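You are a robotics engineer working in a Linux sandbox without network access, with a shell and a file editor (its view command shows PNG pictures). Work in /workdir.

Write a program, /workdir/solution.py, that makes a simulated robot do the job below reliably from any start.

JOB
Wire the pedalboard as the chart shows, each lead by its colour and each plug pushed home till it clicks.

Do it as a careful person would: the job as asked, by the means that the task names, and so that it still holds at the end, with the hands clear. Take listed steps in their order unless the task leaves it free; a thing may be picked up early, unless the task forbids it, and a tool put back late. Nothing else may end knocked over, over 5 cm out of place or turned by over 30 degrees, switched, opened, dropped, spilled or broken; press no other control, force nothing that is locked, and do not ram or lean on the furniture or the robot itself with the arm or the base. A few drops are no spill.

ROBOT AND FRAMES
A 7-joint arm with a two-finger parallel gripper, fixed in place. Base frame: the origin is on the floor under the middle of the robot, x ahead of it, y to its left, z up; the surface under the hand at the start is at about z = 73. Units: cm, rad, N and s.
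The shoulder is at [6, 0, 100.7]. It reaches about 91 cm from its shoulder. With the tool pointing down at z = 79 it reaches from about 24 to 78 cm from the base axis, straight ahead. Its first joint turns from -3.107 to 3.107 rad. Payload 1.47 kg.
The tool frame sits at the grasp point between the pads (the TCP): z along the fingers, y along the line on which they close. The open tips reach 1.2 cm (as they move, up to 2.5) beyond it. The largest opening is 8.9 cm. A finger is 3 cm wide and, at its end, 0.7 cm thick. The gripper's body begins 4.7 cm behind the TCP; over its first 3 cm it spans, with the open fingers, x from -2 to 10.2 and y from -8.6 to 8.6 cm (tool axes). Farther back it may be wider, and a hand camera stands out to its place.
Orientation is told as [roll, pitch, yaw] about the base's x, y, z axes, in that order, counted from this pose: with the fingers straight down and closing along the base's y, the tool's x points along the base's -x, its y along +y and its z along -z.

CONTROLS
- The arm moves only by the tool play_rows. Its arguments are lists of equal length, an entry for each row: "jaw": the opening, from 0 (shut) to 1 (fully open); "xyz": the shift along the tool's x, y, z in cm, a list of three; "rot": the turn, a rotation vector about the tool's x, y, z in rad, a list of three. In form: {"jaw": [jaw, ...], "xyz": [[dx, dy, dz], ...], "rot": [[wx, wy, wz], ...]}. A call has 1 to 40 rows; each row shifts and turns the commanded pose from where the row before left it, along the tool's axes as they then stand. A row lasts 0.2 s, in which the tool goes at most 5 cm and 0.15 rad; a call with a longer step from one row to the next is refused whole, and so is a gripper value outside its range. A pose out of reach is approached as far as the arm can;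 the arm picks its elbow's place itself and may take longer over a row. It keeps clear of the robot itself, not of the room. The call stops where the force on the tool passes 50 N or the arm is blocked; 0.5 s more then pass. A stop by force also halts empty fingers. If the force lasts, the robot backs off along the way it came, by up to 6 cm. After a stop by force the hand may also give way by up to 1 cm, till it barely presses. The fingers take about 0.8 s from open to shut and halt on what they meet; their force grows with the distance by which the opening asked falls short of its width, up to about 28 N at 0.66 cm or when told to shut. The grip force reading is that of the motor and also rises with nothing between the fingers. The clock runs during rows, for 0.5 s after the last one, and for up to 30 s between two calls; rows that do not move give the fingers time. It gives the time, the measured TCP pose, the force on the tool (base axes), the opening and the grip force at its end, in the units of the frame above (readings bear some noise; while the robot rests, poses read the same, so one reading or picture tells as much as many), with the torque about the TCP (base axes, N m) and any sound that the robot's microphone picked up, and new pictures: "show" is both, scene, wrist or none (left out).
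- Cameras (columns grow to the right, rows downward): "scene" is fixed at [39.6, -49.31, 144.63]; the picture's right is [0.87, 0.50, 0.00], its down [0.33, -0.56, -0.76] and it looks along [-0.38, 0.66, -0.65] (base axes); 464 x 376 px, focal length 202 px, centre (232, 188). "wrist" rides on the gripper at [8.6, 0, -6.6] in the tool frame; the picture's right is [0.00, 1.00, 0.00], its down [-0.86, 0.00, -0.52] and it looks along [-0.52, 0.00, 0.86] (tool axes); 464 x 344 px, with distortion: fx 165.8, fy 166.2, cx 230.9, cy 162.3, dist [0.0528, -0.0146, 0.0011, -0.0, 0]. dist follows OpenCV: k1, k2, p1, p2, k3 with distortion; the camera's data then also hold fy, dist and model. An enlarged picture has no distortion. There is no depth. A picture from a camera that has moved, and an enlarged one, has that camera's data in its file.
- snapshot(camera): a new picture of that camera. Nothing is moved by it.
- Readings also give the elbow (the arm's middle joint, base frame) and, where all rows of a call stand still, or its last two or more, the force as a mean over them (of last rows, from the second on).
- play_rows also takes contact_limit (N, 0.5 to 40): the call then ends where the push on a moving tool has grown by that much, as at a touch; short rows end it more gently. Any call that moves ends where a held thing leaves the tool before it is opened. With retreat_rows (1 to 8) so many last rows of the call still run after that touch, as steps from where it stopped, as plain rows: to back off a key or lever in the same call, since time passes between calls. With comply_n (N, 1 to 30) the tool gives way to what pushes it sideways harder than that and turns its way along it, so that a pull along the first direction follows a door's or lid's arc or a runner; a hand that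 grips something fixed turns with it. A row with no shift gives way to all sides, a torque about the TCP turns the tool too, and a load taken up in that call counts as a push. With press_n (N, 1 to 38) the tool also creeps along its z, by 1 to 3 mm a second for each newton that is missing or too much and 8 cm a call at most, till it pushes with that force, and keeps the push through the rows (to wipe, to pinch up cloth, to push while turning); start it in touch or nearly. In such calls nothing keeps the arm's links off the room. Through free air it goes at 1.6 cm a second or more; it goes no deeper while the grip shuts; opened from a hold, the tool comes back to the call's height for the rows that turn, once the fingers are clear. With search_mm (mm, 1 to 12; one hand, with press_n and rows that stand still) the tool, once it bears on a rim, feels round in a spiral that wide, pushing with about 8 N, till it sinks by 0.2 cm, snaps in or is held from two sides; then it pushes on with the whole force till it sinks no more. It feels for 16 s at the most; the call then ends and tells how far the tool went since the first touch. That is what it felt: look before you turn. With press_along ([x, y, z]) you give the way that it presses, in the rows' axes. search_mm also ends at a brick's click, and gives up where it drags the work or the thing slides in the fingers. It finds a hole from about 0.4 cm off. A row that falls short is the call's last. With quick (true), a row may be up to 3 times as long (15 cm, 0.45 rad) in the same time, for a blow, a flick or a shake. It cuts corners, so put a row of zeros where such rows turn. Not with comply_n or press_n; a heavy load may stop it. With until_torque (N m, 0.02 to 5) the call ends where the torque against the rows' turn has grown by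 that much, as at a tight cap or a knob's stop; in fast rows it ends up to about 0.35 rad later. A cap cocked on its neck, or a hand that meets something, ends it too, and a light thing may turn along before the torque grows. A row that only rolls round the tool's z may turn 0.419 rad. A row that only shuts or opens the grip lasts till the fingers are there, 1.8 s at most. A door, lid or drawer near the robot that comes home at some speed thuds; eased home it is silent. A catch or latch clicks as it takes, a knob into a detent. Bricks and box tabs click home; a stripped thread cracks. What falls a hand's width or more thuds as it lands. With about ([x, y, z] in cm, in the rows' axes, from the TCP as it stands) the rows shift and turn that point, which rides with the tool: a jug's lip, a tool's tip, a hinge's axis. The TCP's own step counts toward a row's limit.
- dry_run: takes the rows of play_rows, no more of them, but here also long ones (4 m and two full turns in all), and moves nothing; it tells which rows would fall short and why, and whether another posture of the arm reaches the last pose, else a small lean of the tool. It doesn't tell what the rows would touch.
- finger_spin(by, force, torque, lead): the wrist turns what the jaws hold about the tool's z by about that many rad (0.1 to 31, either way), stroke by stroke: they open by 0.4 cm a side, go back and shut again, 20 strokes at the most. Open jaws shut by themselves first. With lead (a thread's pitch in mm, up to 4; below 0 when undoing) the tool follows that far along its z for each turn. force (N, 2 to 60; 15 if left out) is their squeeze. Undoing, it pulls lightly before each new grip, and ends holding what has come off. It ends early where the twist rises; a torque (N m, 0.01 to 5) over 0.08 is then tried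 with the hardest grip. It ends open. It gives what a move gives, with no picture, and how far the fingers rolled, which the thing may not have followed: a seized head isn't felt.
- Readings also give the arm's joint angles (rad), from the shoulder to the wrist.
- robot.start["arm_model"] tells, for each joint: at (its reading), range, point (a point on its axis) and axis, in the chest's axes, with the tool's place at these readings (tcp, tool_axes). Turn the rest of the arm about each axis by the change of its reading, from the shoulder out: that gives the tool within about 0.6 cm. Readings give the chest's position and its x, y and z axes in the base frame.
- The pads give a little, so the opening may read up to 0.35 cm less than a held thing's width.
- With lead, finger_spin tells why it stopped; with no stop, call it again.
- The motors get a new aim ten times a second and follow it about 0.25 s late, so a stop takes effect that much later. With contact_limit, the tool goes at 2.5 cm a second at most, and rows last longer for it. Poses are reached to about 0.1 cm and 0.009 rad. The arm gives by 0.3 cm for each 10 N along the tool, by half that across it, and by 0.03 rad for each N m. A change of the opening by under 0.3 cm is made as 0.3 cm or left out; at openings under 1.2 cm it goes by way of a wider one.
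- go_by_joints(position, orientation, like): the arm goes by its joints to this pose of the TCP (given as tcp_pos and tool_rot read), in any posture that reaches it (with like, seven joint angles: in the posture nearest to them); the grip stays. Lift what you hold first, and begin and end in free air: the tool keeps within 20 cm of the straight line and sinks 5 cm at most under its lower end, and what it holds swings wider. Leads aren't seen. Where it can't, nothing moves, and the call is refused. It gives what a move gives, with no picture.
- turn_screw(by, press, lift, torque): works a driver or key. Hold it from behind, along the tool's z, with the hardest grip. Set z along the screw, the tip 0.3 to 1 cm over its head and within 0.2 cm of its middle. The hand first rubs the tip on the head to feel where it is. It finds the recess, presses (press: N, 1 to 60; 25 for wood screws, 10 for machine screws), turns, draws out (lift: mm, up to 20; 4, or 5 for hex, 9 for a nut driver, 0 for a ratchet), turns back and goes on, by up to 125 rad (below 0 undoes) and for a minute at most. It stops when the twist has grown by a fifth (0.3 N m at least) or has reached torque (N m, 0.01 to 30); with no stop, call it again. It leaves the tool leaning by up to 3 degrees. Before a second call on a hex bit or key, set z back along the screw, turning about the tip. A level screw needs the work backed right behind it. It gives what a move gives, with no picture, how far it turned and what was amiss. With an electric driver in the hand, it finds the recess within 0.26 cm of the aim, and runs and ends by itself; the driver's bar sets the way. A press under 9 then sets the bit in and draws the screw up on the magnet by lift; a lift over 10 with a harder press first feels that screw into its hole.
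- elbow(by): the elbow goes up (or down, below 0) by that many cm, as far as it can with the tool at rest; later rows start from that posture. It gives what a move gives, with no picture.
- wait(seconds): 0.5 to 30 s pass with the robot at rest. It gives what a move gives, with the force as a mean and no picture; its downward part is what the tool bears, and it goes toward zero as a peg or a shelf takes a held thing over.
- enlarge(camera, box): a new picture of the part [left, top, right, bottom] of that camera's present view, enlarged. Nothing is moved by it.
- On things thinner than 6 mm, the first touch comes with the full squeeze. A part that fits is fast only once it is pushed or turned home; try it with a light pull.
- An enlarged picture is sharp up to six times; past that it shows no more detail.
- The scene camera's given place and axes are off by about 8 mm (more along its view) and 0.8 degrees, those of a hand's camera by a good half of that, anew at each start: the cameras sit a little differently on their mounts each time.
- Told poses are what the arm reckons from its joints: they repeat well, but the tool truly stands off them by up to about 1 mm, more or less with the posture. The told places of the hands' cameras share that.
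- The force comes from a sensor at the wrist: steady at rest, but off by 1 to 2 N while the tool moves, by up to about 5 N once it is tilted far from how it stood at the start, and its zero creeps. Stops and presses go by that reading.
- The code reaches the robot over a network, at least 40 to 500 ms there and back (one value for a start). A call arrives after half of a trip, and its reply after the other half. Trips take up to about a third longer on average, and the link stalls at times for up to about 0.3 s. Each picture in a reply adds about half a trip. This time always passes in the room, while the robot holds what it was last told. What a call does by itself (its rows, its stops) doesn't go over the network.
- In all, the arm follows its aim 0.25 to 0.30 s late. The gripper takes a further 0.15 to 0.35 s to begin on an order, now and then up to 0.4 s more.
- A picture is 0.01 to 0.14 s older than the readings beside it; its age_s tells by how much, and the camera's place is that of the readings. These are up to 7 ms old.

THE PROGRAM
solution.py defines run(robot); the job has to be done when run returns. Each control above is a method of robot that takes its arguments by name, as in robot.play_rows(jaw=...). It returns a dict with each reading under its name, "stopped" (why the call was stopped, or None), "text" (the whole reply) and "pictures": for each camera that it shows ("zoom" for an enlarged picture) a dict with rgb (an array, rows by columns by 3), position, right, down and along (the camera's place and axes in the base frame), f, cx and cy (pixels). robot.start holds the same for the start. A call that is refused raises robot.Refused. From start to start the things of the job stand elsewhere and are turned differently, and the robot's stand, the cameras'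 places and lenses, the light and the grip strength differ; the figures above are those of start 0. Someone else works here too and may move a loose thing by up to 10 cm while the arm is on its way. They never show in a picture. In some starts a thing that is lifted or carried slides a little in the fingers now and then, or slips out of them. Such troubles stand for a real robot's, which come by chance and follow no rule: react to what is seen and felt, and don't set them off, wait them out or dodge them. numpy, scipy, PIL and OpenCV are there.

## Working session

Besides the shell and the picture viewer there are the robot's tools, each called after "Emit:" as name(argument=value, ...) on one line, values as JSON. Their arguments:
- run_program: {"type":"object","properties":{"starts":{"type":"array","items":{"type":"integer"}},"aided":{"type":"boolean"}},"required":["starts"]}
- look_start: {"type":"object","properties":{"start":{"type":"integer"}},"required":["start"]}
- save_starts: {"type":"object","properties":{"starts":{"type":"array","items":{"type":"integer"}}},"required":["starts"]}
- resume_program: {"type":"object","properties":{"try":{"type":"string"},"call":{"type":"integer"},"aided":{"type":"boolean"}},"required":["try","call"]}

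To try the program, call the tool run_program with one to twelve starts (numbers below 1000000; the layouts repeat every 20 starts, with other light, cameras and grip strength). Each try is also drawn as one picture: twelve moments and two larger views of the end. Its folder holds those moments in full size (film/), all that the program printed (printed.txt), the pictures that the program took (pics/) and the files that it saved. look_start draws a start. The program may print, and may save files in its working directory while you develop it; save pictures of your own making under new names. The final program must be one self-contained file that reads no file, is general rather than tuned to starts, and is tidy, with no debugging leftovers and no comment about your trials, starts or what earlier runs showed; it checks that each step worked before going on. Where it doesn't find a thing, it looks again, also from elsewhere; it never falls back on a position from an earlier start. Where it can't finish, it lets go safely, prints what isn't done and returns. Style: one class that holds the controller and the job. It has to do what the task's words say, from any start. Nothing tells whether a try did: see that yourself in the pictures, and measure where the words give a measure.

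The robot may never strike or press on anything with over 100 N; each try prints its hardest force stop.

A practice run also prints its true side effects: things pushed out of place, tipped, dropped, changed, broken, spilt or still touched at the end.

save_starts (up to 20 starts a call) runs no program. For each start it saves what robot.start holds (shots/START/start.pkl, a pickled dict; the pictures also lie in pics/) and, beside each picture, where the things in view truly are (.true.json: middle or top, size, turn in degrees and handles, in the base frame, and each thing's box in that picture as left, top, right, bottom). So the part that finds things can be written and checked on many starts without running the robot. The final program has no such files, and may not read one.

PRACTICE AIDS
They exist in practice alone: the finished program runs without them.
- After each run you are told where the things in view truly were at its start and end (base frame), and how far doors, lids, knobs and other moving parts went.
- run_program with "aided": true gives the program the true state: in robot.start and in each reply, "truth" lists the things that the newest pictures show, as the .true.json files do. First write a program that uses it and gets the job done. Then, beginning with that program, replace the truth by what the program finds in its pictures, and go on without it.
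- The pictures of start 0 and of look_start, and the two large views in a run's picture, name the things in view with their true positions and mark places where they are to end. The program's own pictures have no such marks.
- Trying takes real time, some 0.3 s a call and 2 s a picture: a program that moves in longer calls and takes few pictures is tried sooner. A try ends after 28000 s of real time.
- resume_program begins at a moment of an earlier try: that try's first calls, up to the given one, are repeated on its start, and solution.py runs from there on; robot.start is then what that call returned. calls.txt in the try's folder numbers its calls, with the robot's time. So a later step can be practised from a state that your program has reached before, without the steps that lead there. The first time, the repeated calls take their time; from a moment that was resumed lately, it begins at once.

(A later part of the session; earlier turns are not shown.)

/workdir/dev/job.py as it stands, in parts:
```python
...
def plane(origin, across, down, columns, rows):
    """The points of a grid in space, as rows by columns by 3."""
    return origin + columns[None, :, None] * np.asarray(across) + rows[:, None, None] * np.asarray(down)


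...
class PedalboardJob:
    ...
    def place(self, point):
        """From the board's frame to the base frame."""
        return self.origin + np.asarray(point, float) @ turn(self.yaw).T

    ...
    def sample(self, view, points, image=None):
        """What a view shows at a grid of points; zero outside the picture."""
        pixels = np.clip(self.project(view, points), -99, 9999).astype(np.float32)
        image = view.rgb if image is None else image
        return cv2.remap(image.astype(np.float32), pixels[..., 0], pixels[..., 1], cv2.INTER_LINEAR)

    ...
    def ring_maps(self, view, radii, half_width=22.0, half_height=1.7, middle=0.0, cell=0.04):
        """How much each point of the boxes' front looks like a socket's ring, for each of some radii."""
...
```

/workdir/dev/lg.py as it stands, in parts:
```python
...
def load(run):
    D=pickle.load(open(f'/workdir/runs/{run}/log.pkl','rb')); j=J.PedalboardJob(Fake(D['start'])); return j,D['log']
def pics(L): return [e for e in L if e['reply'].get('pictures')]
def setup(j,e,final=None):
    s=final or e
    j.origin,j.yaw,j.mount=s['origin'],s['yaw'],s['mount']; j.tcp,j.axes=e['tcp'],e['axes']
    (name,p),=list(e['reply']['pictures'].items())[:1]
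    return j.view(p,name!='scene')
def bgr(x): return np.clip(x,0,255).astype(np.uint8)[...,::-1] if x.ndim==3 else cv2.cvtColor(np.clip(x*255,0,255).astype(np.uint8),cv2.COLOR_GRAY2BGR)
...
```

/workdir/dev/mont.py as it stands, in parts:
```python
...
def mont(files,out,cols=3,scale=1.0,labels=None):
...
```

```bash
cd /workdir; cat dev/hooks.py dev/exp1.py dev/lg.py dev/mont.py; cat dev/base.py
```

```text
# ---- development wrapper (not part of the final program)
import pickle, time, sys, traceback, functools
class Spy:
    """Records every call and reply."""
    def __init__(s, robot):
        s._r=robot; s.start=robot.start; s.Refused=robot.Refused; s.log=[]; s.job=None; s.n=0; s.truth={}
    def __getattr__(s, name):
        f=getattr(s._r,name)
        def call(**k):
            s.n+=1
            fr=sys._getframe(1); stack=[]
            while fr and len(stack)<8:
                stack.append(fr.f_code.co_name); fr=fr.f_back
            r=f(**k); j=s.job
            s.log.append(dict(n=s.n,name=name,args=k,reply=r,stack=stack,origin=j.origin.copy(),yaw=j.yaw,mount=j.mount.copy(),tcp=j.tcp,axes=j.axes,note=dict(getattr(j,'_note',{}))))
            if r.get('stopped') and 'as much as was asked' not in r['stopped'] or r.get('heard'): print(f'   [{s.n}] t={r.get("time")} {stack[1:4]} heard={r.get("heard")} stopped={(r.get("stopped") or "")[:110]}')
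            return r
        return call
    def save(s):
        pickle.dump(dict(start=s.start,log=s.log),open('log.pkl','wb'))
class Dev(PedalboardJob):
    def fit_board(s,sg,with_mount):
        e=super().fit_board(sg,with_mount); len(sg)==8 and print('fit',[len(f) for _,f in sg],round(e,2),s.origin.round(2),round(s.yaw,4),s.mount.round(3)); return e
def run(robot):
    spy=Spy(robot); j=Dev(spy); spy.job=j
    try:
        j.find_board()
        j._note={'tag':'chart'}
        j.put_camera([-5,0,33],pitch=-0.55)
        j.enlarge(j.place([[12,y,-5] for y in (-22,22)]+[[33,y,22] for y in (-22,22)]))
        j._note={'tag':'over'}
        j.put_camera([-17,0,25])
        for s in (1,-1): j.enlarge(j.place([[x,s*y,MAT_Z] for x in (-22,1) for y in (-3,38)]),0)
        j._note={'tag':'fingers'}
        j.put_camera([-16,0,9])
        j.snapshot()
        j.enlarge([j.tcp+j.axes@[1.5,y,1.2] for y in (-6,6)])
    finally:
        spy.save()
import pickle,sys,numpy as np,cv2,importlib
sys.path.insert(0,'/workdir/dev')
from mont import mont
import job as J
class Fake:
    def __init__(s,start): s.start=start
def load(run):
    D=pickle.load(open(f'/workdir/runs/{run}/log.pkl','rb')); j=J.PedalboardJob(Fake(D['start'])); return j,D['log']
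def pics(L): return [e for e in L if e['reply'].get('pictures')]
def setup(j,e,final=None):
    s=final or e
    j.origin,j.yaw,j.mount=s['origin'],s['yaw'],s['mount']; j.tcp,j.axes=e['tcp'],e['axes']
    (name,p),=list(e['reply']['pictures'].items())[:1]
    return j.view(p,name!='scene')
def bgr(x): return np.clip(x,0,255).astype(np.uint8)[...,::-1] if x.ndim==3 else cv2.cvtColor(np.clip(x*255,0,255).astype(np.uint8),cv2.COLOR_GRAY2BGR)
def show(run,lo=0,hi=99999,cols=5,scale=0.8,out='/workdir/dev/a.png',want=None):
    j,L=load(run); P=[e for e in pics(L) if lo<=e['n']<=hi and (want is None or set(want)&set(e['stack']))]
    mont([bgr(list(e['reply']['pictures'].values())[0]['rgb']) for e in P],out,cols,scale,[f"{e['n']} {[s for s in e['stack'] if s not in ('enlarge','snapshot','<listcomp>')][0]}" for e in P])
if __name__=='__main__':
    a=sys.argv; show(a[1],int(a[2]) if len(a)>2 else 0,int(a[3]) if len(a)>3 else 99999,int(a[4]) if len(a)>4 else 5,float(a[5]) if len(a)>5 else 0.8,want=a[6].split(',') if len(a)>6 else None)
import sys,cv2,numpy as np,glob,os
def mont(files,out,cols=3,scale=1.0,labels=None):
    ims=[cv2.imread(f) if isinstance(f,str) else f for f in files]
    ims=[cv2.resize(i,None,fx=scale,fy=scale,interpolation=cv2.INTER_CUBIC) if scale!=1 else i.copy() for i in ims]
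    H=max(i.shape[0] for i in ims);W=max(i.shape[1] for i in ims)
    rows=(len(ims)+cols-1)//cols
    M=np.zeros((rows*H,cols*W,3),np.uint8)
    for k,i in enumerate(ims):
        lab=labels[k] if labels else (os.path.basename(files[k])[:-4] if isinstance(files[k],str) else str(k))
        cv2.putText(i,lab,(4,16),0,0.5,(0,255,255),1)
        M[k//cols*H:k//cols*H+i.shape[0],k%cols*W:k%cols*W+i.shape[1]]=i
    cv2.imwrite(out,M)
if __name__=='__main__':
    mont(sys.argv[4:],sys.argv[1],int(sys.argv[2]),float(sys.argv[3]))
import numpy as np, cv2, os, sys, time, pickle
from scipy.spatial.transform import Rotation as Rot
R0=np.diag([-1.0,1.0,-1.0])
def rpy2R(r): return Rot.from_euler('xyz',r).as_matrix()@R0
def R2rpy(R): return Rot.from_matrix(R@R0.T).as_euler('xyz')
class Arm:
    def __init__(s,robot):
        s.r=robot; s.last=robot.start; s.jaw=1.0
        s.p=np.array(s.last['tcp_pos'],float); s.R=rpy2R(s.last['tool_rot'])
    def rows(s,p,R,step=4.0,turn=0.14,n=None):
        d=np.array(p,float)-s.p; rv=Rot.from_matrix(s.R.T@R).as_rotvec()
        n=n or max(1,int(np.ceil(np.linalg.norm(d)/step)),int(np.ceil(np.linalg.norm(rv)/turn)))
        xyz=[];Rc=s.R
        for i in range(n):
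            xyz.append((Rc.T@d/n).tolist()); Rc=Rc@Rot.from_rotvec(rv/n).as_matrix()
        return xyz,[(rv/n).tolist()]*n
    def go(s,p,R=None,jaw=None,step=4.0,show=None,**k):
        R=s.R if R is None else R
        if jaw is not None: s.jaw=jaw
        xyz,rot=s.rows(p,R,step)
        if show: k['show']=show
        s.last=s.r.play_rows(jaw=[s.jaw]*len(xyz),xyz=xyz,rot=rot,**k)
        s.p=np.array(s.last['tcp_pos'],float); s.R=rpy2R(s.last['tool_rot'])
        s.say('go')
        return s.last
    def say(s,tag):
        l=s.last; known=('stopped','text','time','tcp_pos','tool_rot','wrist_force','torque','opening','grasp_force','joint angles','elbow','chest position','chest axes','truth','pictures')
        extra=[x for x in l['text'].split('\n') if x.split(':')[0] not in known and not x.startswith('joints allow')]
        print(tag,l['time'],l['tcp_pos'],l['tool_rot'],'F',l['wrist_force'],'o',l['opening'],l['grasp_force'],'q',np.round(l['joint angles'],2).tolist(),[x[:90] for x in extra if not x.startswith(('mean','stops so'))] or '',[k for k in l if k not in known and not k.startswith(('joints allow','mean','stops so'))] or '')
    def take(s,r,tag=''):
        s.last=r; s.p=np.array(r['tcp_pos'],float); s.R=rpy2R(r['tool_rot']); s.say(tag); return r
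LOG=[]
def keep(tag,res,arm):
    for c,p in res['pictures'].items():
        LOG.append(dict(tag=tag,cam=c,pic=p,p=arm.p.copy(),R=arm.R.copy(),opening=arm.last['opening'],truth=res.get('truth')))
    pickle.dump(LOG,open('log.pkl','wb'))
```

```bash
cd /workdir; python3 dev/lg.py 007_start18 0 999 4 0.9; cat runs/007_start18/printed.txt | head -30; ls shots/18 shots/18/pics; python3 -c "
import json;print(json.dumps(json.load(open('shots/18/pics/000_scene.true.json')))[:5000])"
```

```text
Traceback (most recent call last):
  File "solution.py", line 360, in run
    j.find_board()
    ~~~~~~~~~~~~^^
  File "solution.py", line 332, in find_board
    raise Trouble("the pedalboard was not found")
<run_path>.Trouble: the pedalboard was not found
shots/18:
pics
start.pkl

shots/18/pics:
000_scene.json
000_scene.png
000_scene.true.json
000_wrist.json
000_wrist.png
000_wrist.true.json
{"time_s": 0.0, "things": [{"name": "red patch lead", "centre": [12.8, 54.5, 74.3], "corners": [[7.4, 58.4, 74.2], [17.1, 47.5, 74.7], [19.8, 50.2, 74.7], [9.4, 60.1, 74.2]], "top_z": 74.7, "box": [251, 233, 282, 277]}, {"name": "red jack plug", "centre": [19.6, 45.0, 74.7], "size": [1.3, 1.3, 7.0], "yaw": 118.0, "tilt": 90, "foot_top_z": [74.0, 75.3], "box": [250, 216, 261, 233]}, {"name": "red jack plug", "centre": [22.3, 47.7, 74.7], "size": [1.3, 1.3, 7.0], "yaw": 134.0, "tilt": 90, "foot_top_z": [74.0, 75.3], "box": [241, 220, 252, 238]}, {"name": "blue patch lead", "centre": [54.2, 13.2, 74.3], "corners": [[48.2, 16.4, 74.7], [56.6, 8.8, 74.2], [58.9, 10.9, 74.2], [50.9, 19.1, 74.7]], "top_z": 74.7, "box": [189, 126, 207, 146]}, {"name": "blue jack plug", "centre": [45.8, 18.9, 74.7], "size": [1.3, 1.3, 7.0], "yaw": 127.0, "tilt": 90, "foot_top_z": [74.0, 75.3], "box": [207, 143, 215, 156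]}, {"name": "blue jack plug", "centre": [48.4, 21.6, 74.7], "size": [1.3, 1.3, 7.0], "yaw": 169.0, "tilt": 90, "foot_top_z": [74.0, 75.3], "box": [199, 146, 207, 159]}, {"name": "yellow power lead", "centre": [5.5, 50.4, 74.2], "corners": [[0.3, 53.1, 74.2], [9.2, 44.1, 74.5], [11.9, 46.8, 74.5], [2.4, 55.5, 74.2]], "top_z": 74.5, "box": [275, 230, 306, 269]}, {"name": "yellow power plug", "centre": [10.7, 42.7, 74.5], "size": [1.1, 1.1, 4.2], "yaw": 140.0, "tilt": 90, "foot_top_z": [74.0, 75.1], "box": [277, 220, 285, 230]}, {"name": "yellow power plug", "centre": [13.3, 45.3, 74.5], "size": [1.1, 1.1, 4.2], "yaw": 141.0, "tilt": 90, "foot_top_z": [74.0, 75.1]}, {"name": "white power lead", "centre": [29.4, 26.6, 74.2], "corners": [[22.9, 30.4, 74.5], [32.5, 21.6, 74.2], [34.6, 23.5, 74.2], [25.6, 33.1, 74.5]], "top_z": 74.5, "box": [232, 162, 256, 190]}, {"name": "white power plug", "centre": [21.4, 31.9, 74.5], "size": [1.1, 1.1, 4.2], "yaw": 129.0, "tilt": 90, "foot_top_z": [74.0, 75.1]}, {"name": "white power plug", "centre": [24.1, 34.6, 74.5], "size": [1.1, 1.1, 4.2], "yaw": 134.0, "tilt": 90, "foot_top_z": [74.0, 75.1]}, {"name": "purple power lead", "centre": [49.6, 6.4, 74.2], "corners": [[42.0, 11.3, 74.5], [54.4, 0.0, 74.2], [56.0, 2.1, 74.2], [44.7, 14.0, 74.5]], "top_z": 74.5, "box": [202, 114, 225, 141]}]}
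```

View /workdir/dev/a.png

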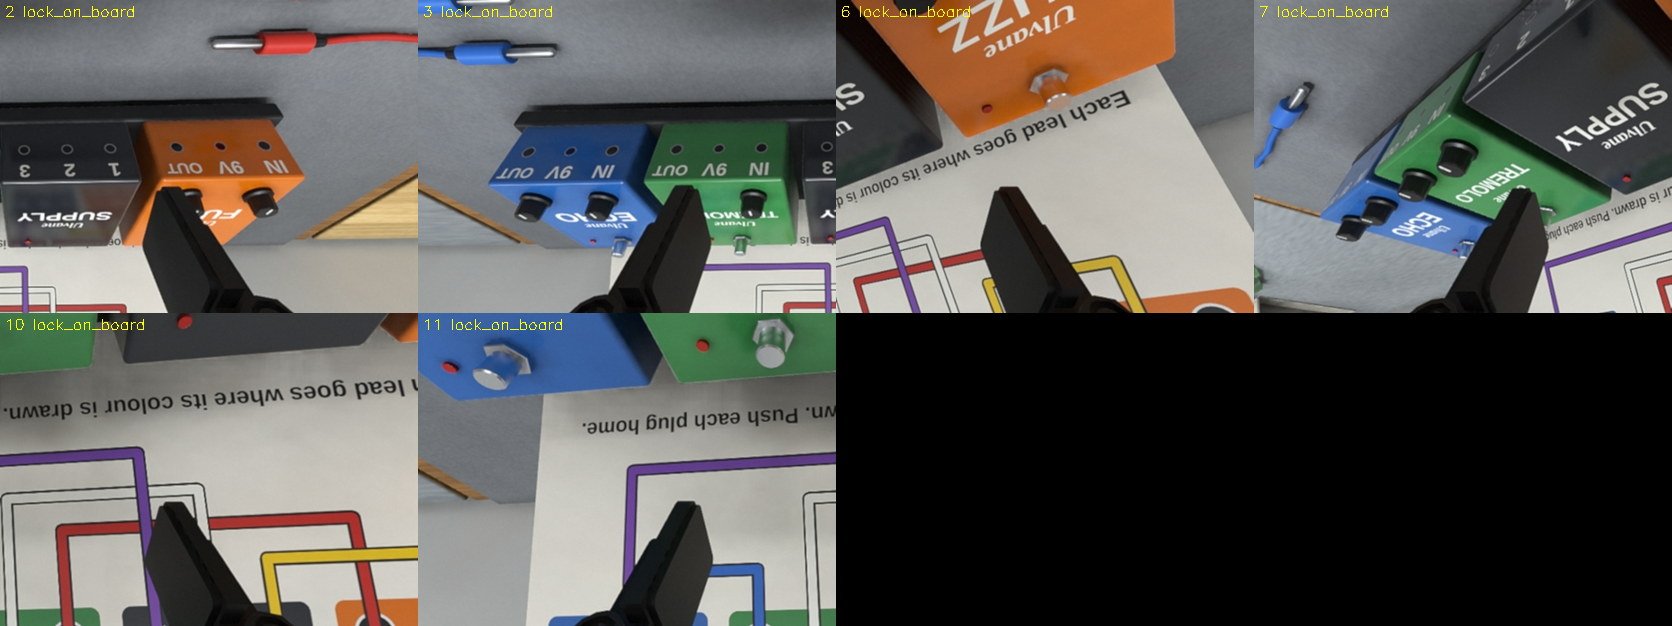

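```bash
cd /workdir; cat > dev/t1.py <<'E'
from lg import *
j,L=load('007_start18'); P=pics(L)
views=[setup(j,e) for e in P[:2]]
print(j.origin,j.yaw)
ims=[]
for v in views:
    r=j.ring_maps(v,(0.31,0.36,0.41,0.47),half_width=27.0,half_height=5.0,cell=0.05)
    g=j.place(J.plane(np.zeros(3),[0,1,0],J.UP,np.arange(-27,27,.05),np.arange(-5,5,.05)))
    ims+= [bgr(j.sample(v,g)),bgr(np.max(r.maps,0))]
    m=np.max(r.maps,0); 
    from scipy.ndimage import maximum_filter
    pk=np.argwhere((m==maximum_filter(m,21))&(m>0.45)); print([(round(-27+c*.05,2),round(-5+r_*.05,2),round(float(m[r_,c]),2)) for r_,c in pk])
mont(ims,'/workdir/dev/a.png',1,1.2)
E
cd dev; python3 t1.py
```

```text
[37.  40.  78.8] 0.7679448708775052
[(np.float64(16.1), np.float64(-0.35), 0.84), (np.float64(13.25), np.float64(-0.3), 0.83), (np.float64(10.4), np.float64(-0.25), 0.8), (np.float64(6.05), np.float64(-0.15), 0.84), (np.float64(3.25), np.float64(-0.1), 0.84), (np.float64(0.45), np.float64(-0.05), 0.85), (np.float64(13.7), np.float64(1.3), 0.47), (np.float64(11.1), np.float64(1.35), 0.73), (np.float64(9.8), np.float64(1.4), 0.52), (np.float64(0.55), np.float64(1.55), 0.49)]
[(np.float64(0.4), np.float64(-0.05), 0.65), (np.float64(-3.75), np.float64(0.05), 0.75), (np.float64(-6.5), np.float64(0.1), 0.76), (np.float64(-9.2), np.float64(0.15), 0.76), (np.float64(-13.3), np.float64(0.2), 0.87), (np.float64(-15.95), np.float64(0.25), 0.79), (np.float64(-18.6), np.float64(0.3), 0.84), (np.float64(-6.0), np.float64(1.65), 0.46), (np.float64(-8.45), np.float64(1.7), 0.71), (np.float64(-9.7), np.float64(1.75), 0.48), (np.float64(-15.45), np.float64(1.8), 0.45), (np.float64(-17.9), np.float64(1.85), 0.68), (np.float64(-19.05), np.float64(1.9), 0.48)]
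```

View /workdir/dev/a.png

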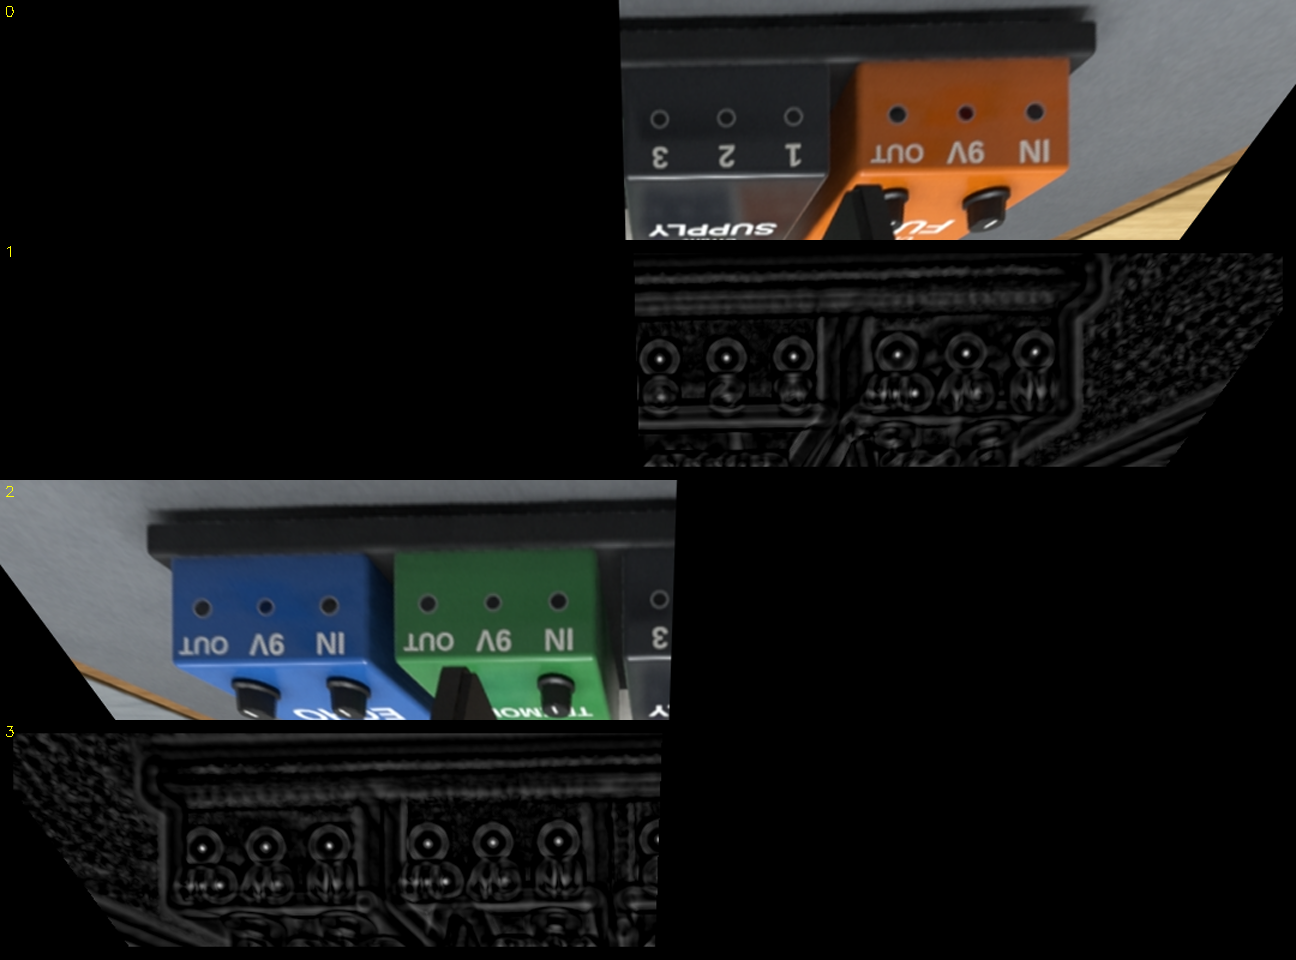

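```bash
cd /workdir/dev; cat > t2.py <<'E'
from lg import *
import glob,os
runs=sorted(os.path.basename(r) for r in glob.glob('/workdir/runs/007_*') if '18' not in r)
ims=[];ch=[]
for r in runs:
    j,L=load(r); P=pics(L)
    V=[setup(j,e) for e in P if e['note'].get('tag')=='over']
    g=j.place(J.plane(np.array([0,0,J.MAT_Z+.5]),[0,-1,0],[-1,0,0],np.arange(-42,42,.1),np.arange(-2,24,.1)))
    o=[j.sample(v,g) for v in V]; o[0][:,420:]=o[1][:,420:]
    ims.append(bgr(o[0]))
    ch.append(bgr([e for e in P if e['note'].get('tag')=='chart'][0]['reply']['pictures']['zoom']['rgb']))
mont(ims[:10],'a.png',2,1.0,runs)
mont(ch[:6],'b.png',3,1.0,runs)
print(V[0].rgb.shape)
E
python3 t2.py
```

```text
(348, 464, 3)
```

View /workdir/dev/a.png

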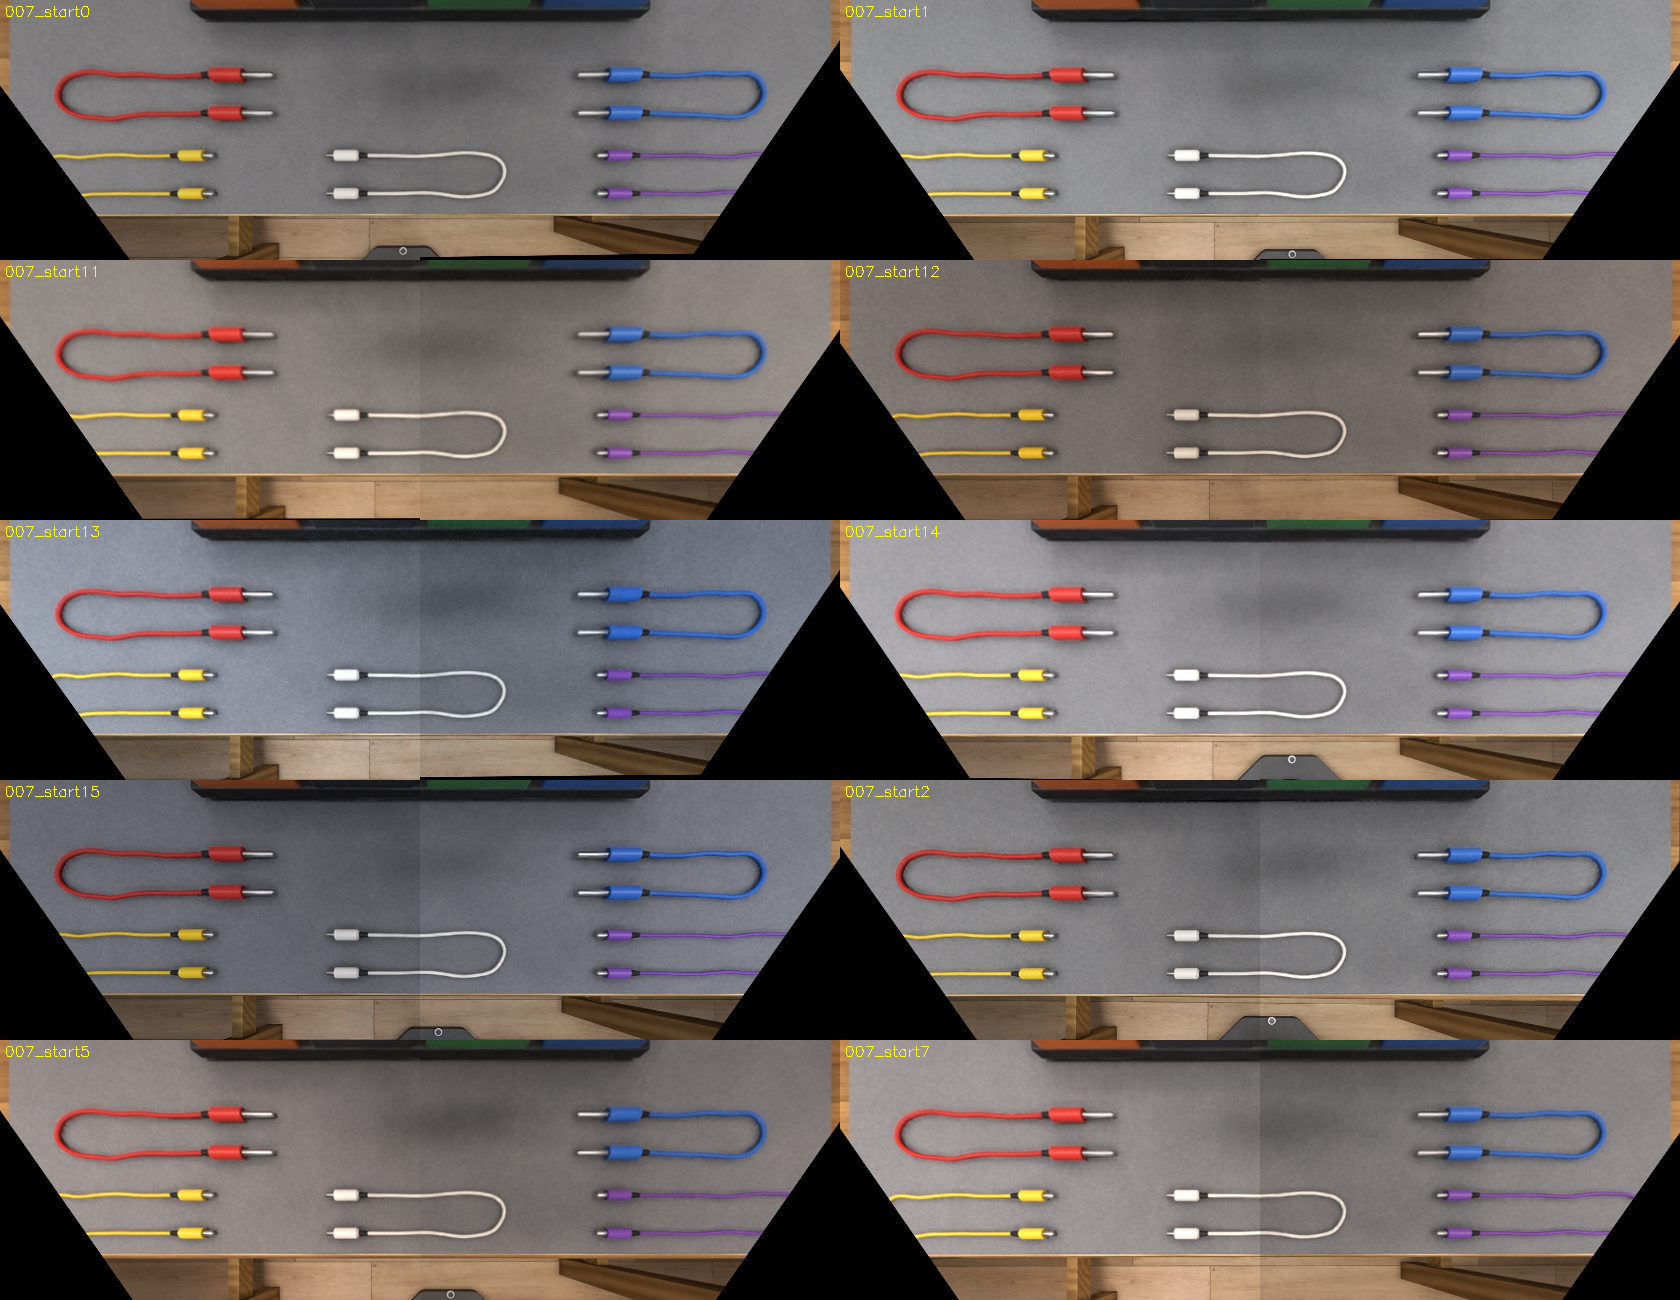

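View /workdir/dev/b.png

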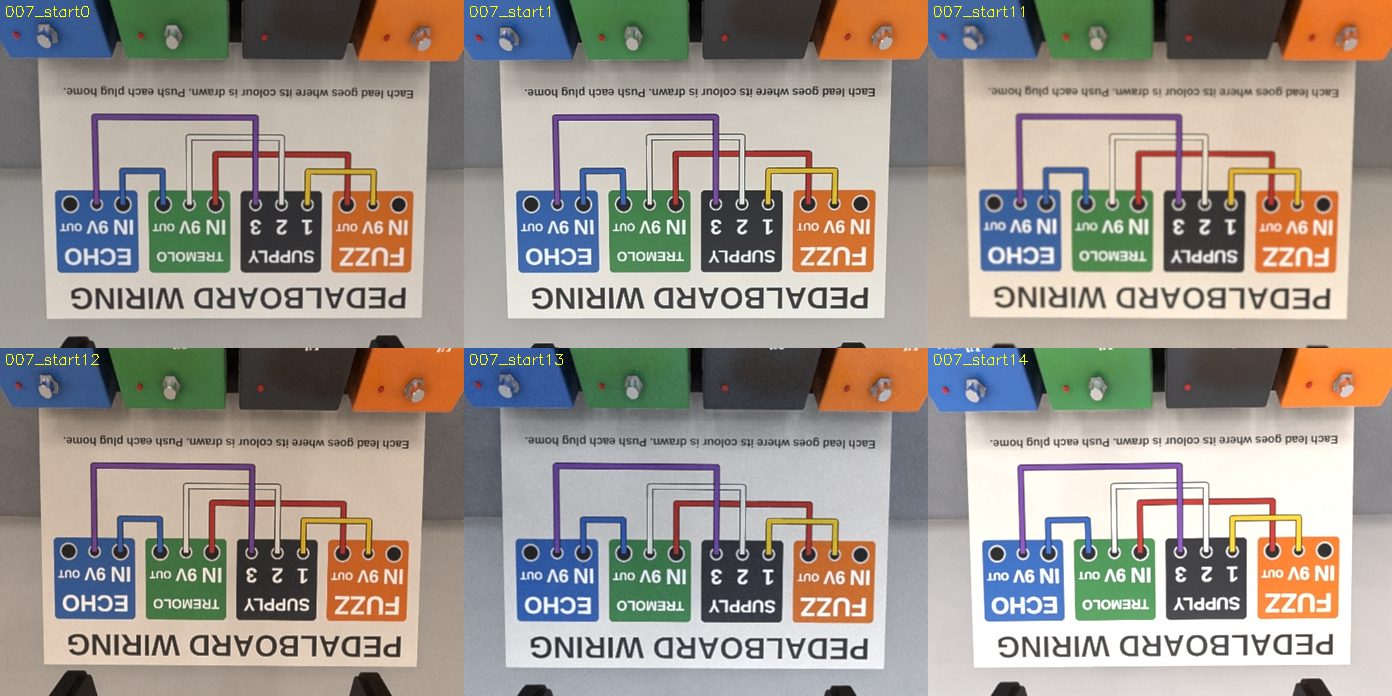

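```bash
cd /workdir; cut -c1-150 runs/005_start8/printed.txt | head -90; python3 - <<'E'
import pickle,sys
sys.path.insert(0,'dev')
from mont import mont
L=pickle.load(open('runs/005_start8/log.pkl','rb'))
print([(i,e['tag'],e['cam']) for i,e in enumerate(L)])
Z=[e for e in L if e['cam']=='zoom']
mont([e['pic']['rgb'][...,::-1].copy() for e in Z[:12]],'dev/a.png',4,0.85,[e['tag'] for e in Z[:12]])
E
```

```text
PROBE -0.5 [55.48 14.   83.91] [-0.5, -0.1, 0.9] [0.0, -0.02, 0.0] stopped in row 6: the force on the tool changed by as much as was asked; the comman
PROBE 2.2 [52.72 14.04 83.11] [0.2, 0.0, 0.5] [0.0, -0.01, 0.0] stopped in row 10: the force on the tool changed by as much as was asked; the commande
PROBE 2.8 [52.21 13.98 79.73] [-0.8, 0.0, 0.2] [-0.01, -0.06, 0.0] stopped in row 24: the force on the tool changed by as much as was asked; the comma
PROBE 3.4 [51.61 14.01 79.15] [-0.8, -0.1, 0.2] [0.0, -0.03, 0.01] stopped in row 15: the force on the tool changed by as much as was asked; the comma
PROBE 4.0 [51.06 14.04 78.49] [-0.7, -0.2, 0.8] [0.02, -0.07, 0.0] stopped in row 19: the force on the tool changed by as much as was asked; the comma
PROBE 4.5 [50.56 13.98 78.16] [-0.3, -0.1, 0.0] [0.01, -0.03, 0.01] stopped in row 12: the force on the tool changed by as much as was asked; the comm
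PROBE 5.0 [49.97 14.03 77.88] [-0.5, 0.0, 0.4] [-0.01, -0.06, 0.01] stopped in row 13: the force on the tool changed by as much as was asked; the comm
PROBE 5.5 [49.52 13.92 77.67] [-0.8, 0.1, 0.8] [-0.04, -0.08, -0.01] stopped in row 14: the force on the tool changed by as much as was asked; the com
PROBE 6.0 [49.03 13.95 77.41] [-0.4, 0.0, 0.3] [0.0, -0.05, 0.01] stopped in row 15: the force on the tool changed by as much as was asked; the comman
PROBE 6.5 [48.4  14.01 76.69] [-0.2, 0.0, 0.2] [-0.01, -0.02, 0.0] None
PROBE 7.0 [48.04 13.99 76.59] [-0.2, 0.1, 0.2] [-0.01, -0.03, 0.0] None
FRONT 1.2 [53.82 15.25 83.92] [-0.4, 0.1, 0.5] [-0.02, -0.03, 0.0] stopped in row 6: the force on the tool changed by as much as was asked; the comman
FRONT 1.7 [53.34 15.3  76.73] [-0.6, -0.3, 0.7] [0.03, -0.06, 0.01] stopped in row 34: the force on the tool changed by as much as was asked; the comm
FRONT 2.2 [52.77 15.28 76.86] [-0.1, -0.1, 0.4] [0.01, -0.02, 0.0] None
FRONT 3.0 [52.   15.3  76.77] [-0.1, 0.1, 0.2] [-0.02, -0.01, 0.0] None
FRONT 4.0 [51.1  15.33 76.56] [-0.2, 0.0, 0.2] [-0.01, -0.04, 0.0] None
joints 118.0 [49.16, 29.26, 90.85] [0.171, -0.002, -1.569] F [-0.2, 0.0, -0.1] o 2.4 0.1 q [0.58, 0.14, 0.05, 2.09, -0.16, 0.78, -0.84]  
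go 119.5 [48.56, 29.33, 79.75] [0.167, 0.004, -1.571] F [0.0, 0.1, 0.5] o 2.12 0.0 q [0.63, 0.34, -0.0, 2.18, -0.2, 0.49, -0.78]  
go 120.5 [48.62, 29.33, 79.8] [0.169, 0.004, -1.571] F [-0.1, 0.1, 0.4] o 2.12 0.0 q [0.62, 0.34, -0.0, 2.18, -0.2, 0.49, -0.78]  
go 123.6 [49.16, 29.29, 76.89] [0.177, -0.007, -1.571] F [-0.1, 0.2, 0.4] o 2.12 0.0 q [0.64, 0.42, -0.02, 2.17, -0.24, 0.43, -0.75]  
go 125.1 [49.14, 29.29, 76.91] [0.169, 0.004, -1.569] F [-0.5, -0.1, 2.6] o 1.4 28.2 q [0.62, 0.42, -0.01, 2.17, -0.22, 0.42, -0.76]  
go 126.8 [49.15, 29.33, 83.78] [0.168, -0.003, -1.569] F [0.0, 0.0, -0.1] o 1.4 27.9 q [0.6, 0.27, 0.02, 2.14, -0.19, 0.6, -0.8]  
go 130.2 [48.89, 22.86, 83.13] [-0.003, 0.007, -0.004] F [-0.3, 0.0, -0.1] o 1.4 27.5 q [0.23, 0.26, 0.26, 2.15, -0.1, 0.75, -2.58]  
go 131.5 [48.95, 22.94, 81.14] [0.004, -0.005, -0.005] F [0.1, 0.0, 0.1] o 1.4 28.2 q [0.24, 0.29, 0.26, 2.17, -0.12, 0.68, -2.56]  
in 0.0 135.5 [50.09, 22.99, 81.07] [0.004, -0.004, -0.005] F [-0.4, 0.0, 0.1] o 1.4 28.3 q [0.23, 0.32, 0.25, 2.13, -0.12, 0.7, -2.57]  
in 0.3 136.4 [50.43, 22.93, 81.06] [0.004, -0.004, -0.005] F [-0.2, 0.0, 0.1] o 1.4 27.9 q [0.23, 0.33, 0.25, 2.12, -0.12, 0.7, -2.57]  
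in 0.6 137.6 [50.74, 22.91, 81.08] [0.004, -0.002, 0.002] F [0.8, -0.7, -2.0] o 1.4 28.1 q [0.23, 0.34, 0.25, 2.1, -0.13, 0.71, -2.58]  
in 0.9 138.5 [51.05, 22.92, 81.08] [0.002, 0.0, 0.002] F [-1.0, -1.8, -0.9] o 1.4 27.7 q [0.23, 0.35, 0.25, 2.09, -0.13, 0.72, -2.58]  
in 1.2 139.4 [51.19, 22.94, 81.07] [0.0, 0.002, 0.0] F [-3.7, -2.3, -1.0] o 1.4 27.6 q [0.23, 0.35, 0.25, 2.08, -0.13, 0.72, -2.58]  
in 1.5 140.4 [51.39, 22.94, 81.08] [0.0, 0.002, 0.0] F [-6.1, -2.4, 1.2] o 1.4 27.5 q [0.23, 0.36, 0.25, 2.07, -0.13, 0.72, -2.58]  
in 1.8 141.3 [51.76, 22.9, 81.09] [0.002, 0.004, 0.002] F [-3.1, -1.6, -1.2] o 1.4 27.8 q [0.22, 0.37, 0.25, 2.06, -0.13, 0.73, -2.59]  
in 2.1 142.5 [51.96, 22.94, 81.09] [0.0, 0.004, 0.0] F [-5.2, -2.3, 0.0] o 1.4 27.6 q [0.22, 0.37, 0.25, 2.05, -0.13, 0.74, -2.59]  
in 2.4 143.4 [52.09, 22.92, 81.09] [0.0, 0.007, 0.002] F [-9.6, -3.2, 2.0] o 1.4 27.9 q [0.22, 0.38, 0.25, 2.04, -0.13, 0.74, -2.59]  
in 2.7 144.3 [52.22, 22.96, 81.08] [-0.002, 0.007, -0.002] F [-14.2, -4.5, 5.4] o 1.4 27.7 q [0.26, 0.38, 0.2, 2.04, -0.11, 0.74, -2.6]  
in 3.0 145.2 [52.76, 22.93, 81.09] [0.0, 0.007, 0.0] F [-8.3, -3.1, 0.7] o 1.4 28.0 q [0.26, 0.39, 0.2, 2.02, -0.11, 0.75, -2.61]  
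in 3.3 146.2 [53.02, 22.93, 81.08] [0.0, 0.007, 0.002] F [-8.4, -2.4, 1.0] o 1.4 28.5 q [0.26, 0.4, 0.2, 2.01, -0.11, 0.75, -2.62]  
in 3.6 147.1 [53.23, 22.93, 81.07] [-0.002, 0.007, 0.0] F [-10.7, -3.0, 2.1] o 1.4 27.6 q [0.26, 0.4, 0.2, 2.0, -0.11, 0.76, -2.61] ['heard: snap'] ['
go 149.2 [53.23, 22.94, 81.08] [-0.002, 0.007, 0.0] F [-0.5, -0.1, 0.2] o 2.08 0.0 q [0.26, 0.4, 0.2, 2.0, -0.11, 0.76, -2.61]  
go 150.9 [53.57, 22.93, 88.14] [0.005, -0.007, 0.002] F [0.0, 0.2, 0.3] o 2.08 0.0 q [0.24, 0.28, 0.23, 1.95, -0.08, 0.91, -2.64]  
go 152.3 [46.08, 22.95, 96.04] [0.005, -0.009, 0.002] F [-0.1, -0.1, 0.6] o 2.08 0.1 q [0.25, -0.03, 0.27, 2.09, 0.01, 1.07, -2.63]  
joints 157.5 [37.7, -10.23, 90.58] [-0.001, 0.0, 1.572] F [-0.2, 0.4, 0.4] o 2.08 0.1 q [-0.67, -0.42, 0.35, 2.61, 0.18, 0.93, 1.11]  
go 158.8 [37.7, -10.17, 79.62] [0.002, 0.0, 1.574] F [-0.5, 0.1, 0.2] o 1.76 0.1 q [-0.7, -0.11, 0.41, 2.73, 0.09, 0.52, 1.19]  
go 159.8 [37.69, -10.17, 79.61] [-0.002, 0.0, 1.566] F [0.1, 0.0, 0.3] o 1.76 0.1 q [-0.7, -0.11, 0.41, 2.74, 0.09, 0.51, 1.2]  
go 163.1 [37.7, -10.17, 76.63] [0.0, 0.0, 1.573] F [-0.4, 0.3, 0.6] o 1.76 0.1 q [-0.72, 0.0, 0.41, 2.74, -0.0, 0.39, 1.26]  
go 164.6 [37.69, -10.16, 76.62] [0.0, 0.0, 1.573] F [-0.2, 0.3, 0.5] o 1.04 27.6 q [-0.72, 0.0, 0.41, 2.74, -0.0, 0.39, 1.26]  
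go 166.3 [37.66, -10.24, 83.59] [0.0, 0.0, 1.566] F [-0.2, 0.2, 0.3] o 1.04 28.1 q [-0.68, -0.25, 0.38, 2.7, 0.14, 0.67, 1.16]  
go 171.2 [51.17, 12.23, 82.96] [0.004, 0.002, -0.002] F [-0.2, 0.2, -0.1] o 1.08 27.6 q [1.28, 0.39, -1.04, 2.21, 0.48, 0.79, 3.06]  
go 172.5 [50.97, 12.32, 80.77] [-0.007, -0.004, 0.002] F [-0.2, 0.2, 0.4] o 1.08 27.2 q [1.29, 0.47, -1.04, 2.22, 0.58, 0.76, 2.99]  
in 0.0 176.6 [52.19, 12.34, 80.78] [-0.007, -0.004, 0.002] F [-0.4, 0.4, 0.2] o 1.04 28.5 q [1.24, 0.5, -1.01, 2.17, 0.6, 0.78, 2.98]  
in 0.3 177.6 [52.34, 12.3, 80.86] [-0.007, -0.002, 0.003] F [-4.5, 0.4, 3.9] o 1.04 27.3 q [1.24, 0.5, -1.01, 2.16, 0.6, 0.79, 2.98]  
in 0.6 178.5 [52.53, 12.32, 80.85] [-0.007, 0.001, 0.002] F [-7.7, -0.6, 5.7] o 1.04 27.6 q [1.23, 0.51, -1.0, 2.15, 0.6, 0.8, 2.98]  
in 0.9 179.4 [52.68, 12.33, 80.87] [-0.007, 0.005, 0.002] F [-13.1, -0.6, 8.1] o 1.04 27.9 q [1.22, 0.52, -1.0, 2.14, 0.6, 0.81, 2.97]  
in 1.2 180.4 [52.9, 12.33, 80.9] [-0.007, 0.007, 0.002] F [-13.8, 0.0, 8.3] o 1.04 28.4 q [1.21, 0.52, -1.0, 2.13, 0.61, 0.81, 2.97]  
in 1.5 181.3 [53.34, 12.32, 80.89] [-0.007, 0.004, 0.002] F [-10.1, 0.3, 6.6] o 1.04 27.8 q [1.2, 0.53, -0.99, 2.12, 0.61, 0.82, 2.97] ['heard: snap']
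go 183.7 [53.34, 12.32, 80.89] [-0.007, 0.004, 0.002] F [-0.3, 0.3, 0.2] o 1.96 0.1 q [1.2, 0.53, -0.99, 2.12, 0.61, 0.82, 2.97]  
go 185.5 [53.66, 12.27, 87.88] [-0.004, -0.002, 0.0] F [-0.3, 0.2, 0.3] o 1.96 0.0 q [1.42, 0.55, -1.3, 2.05, 0.62, 1.02, 2.95]  
go 186.8 [45.94, 12.32, 95.9] [-0.004, -0.003, 0.0] F [-0.1, 0.2, 0.4] o 1.96 0.0 q [1.98, 0.68, -1.91, 2.2, 0.66, 1.27, 2.91]  
[(0, 'side', 'scene'), (1, 'side', 'zoom'), (2, 'above', 'wrist'), (3, 'above', 'zoom'), (4, 'lift', 'zoom'), (5, 'pre', 'zoom'), (6, 'in', 'zoom'), (7, 'done', 'wrist'), (8, 'above', 'wrist'), (9, 'above', 'zoom'), (10, 'lift', 'zoom'), (11, 'pre', 'zoom'), (12, 'in', 'zoom'), (13, 'done', 'wrist')]
```

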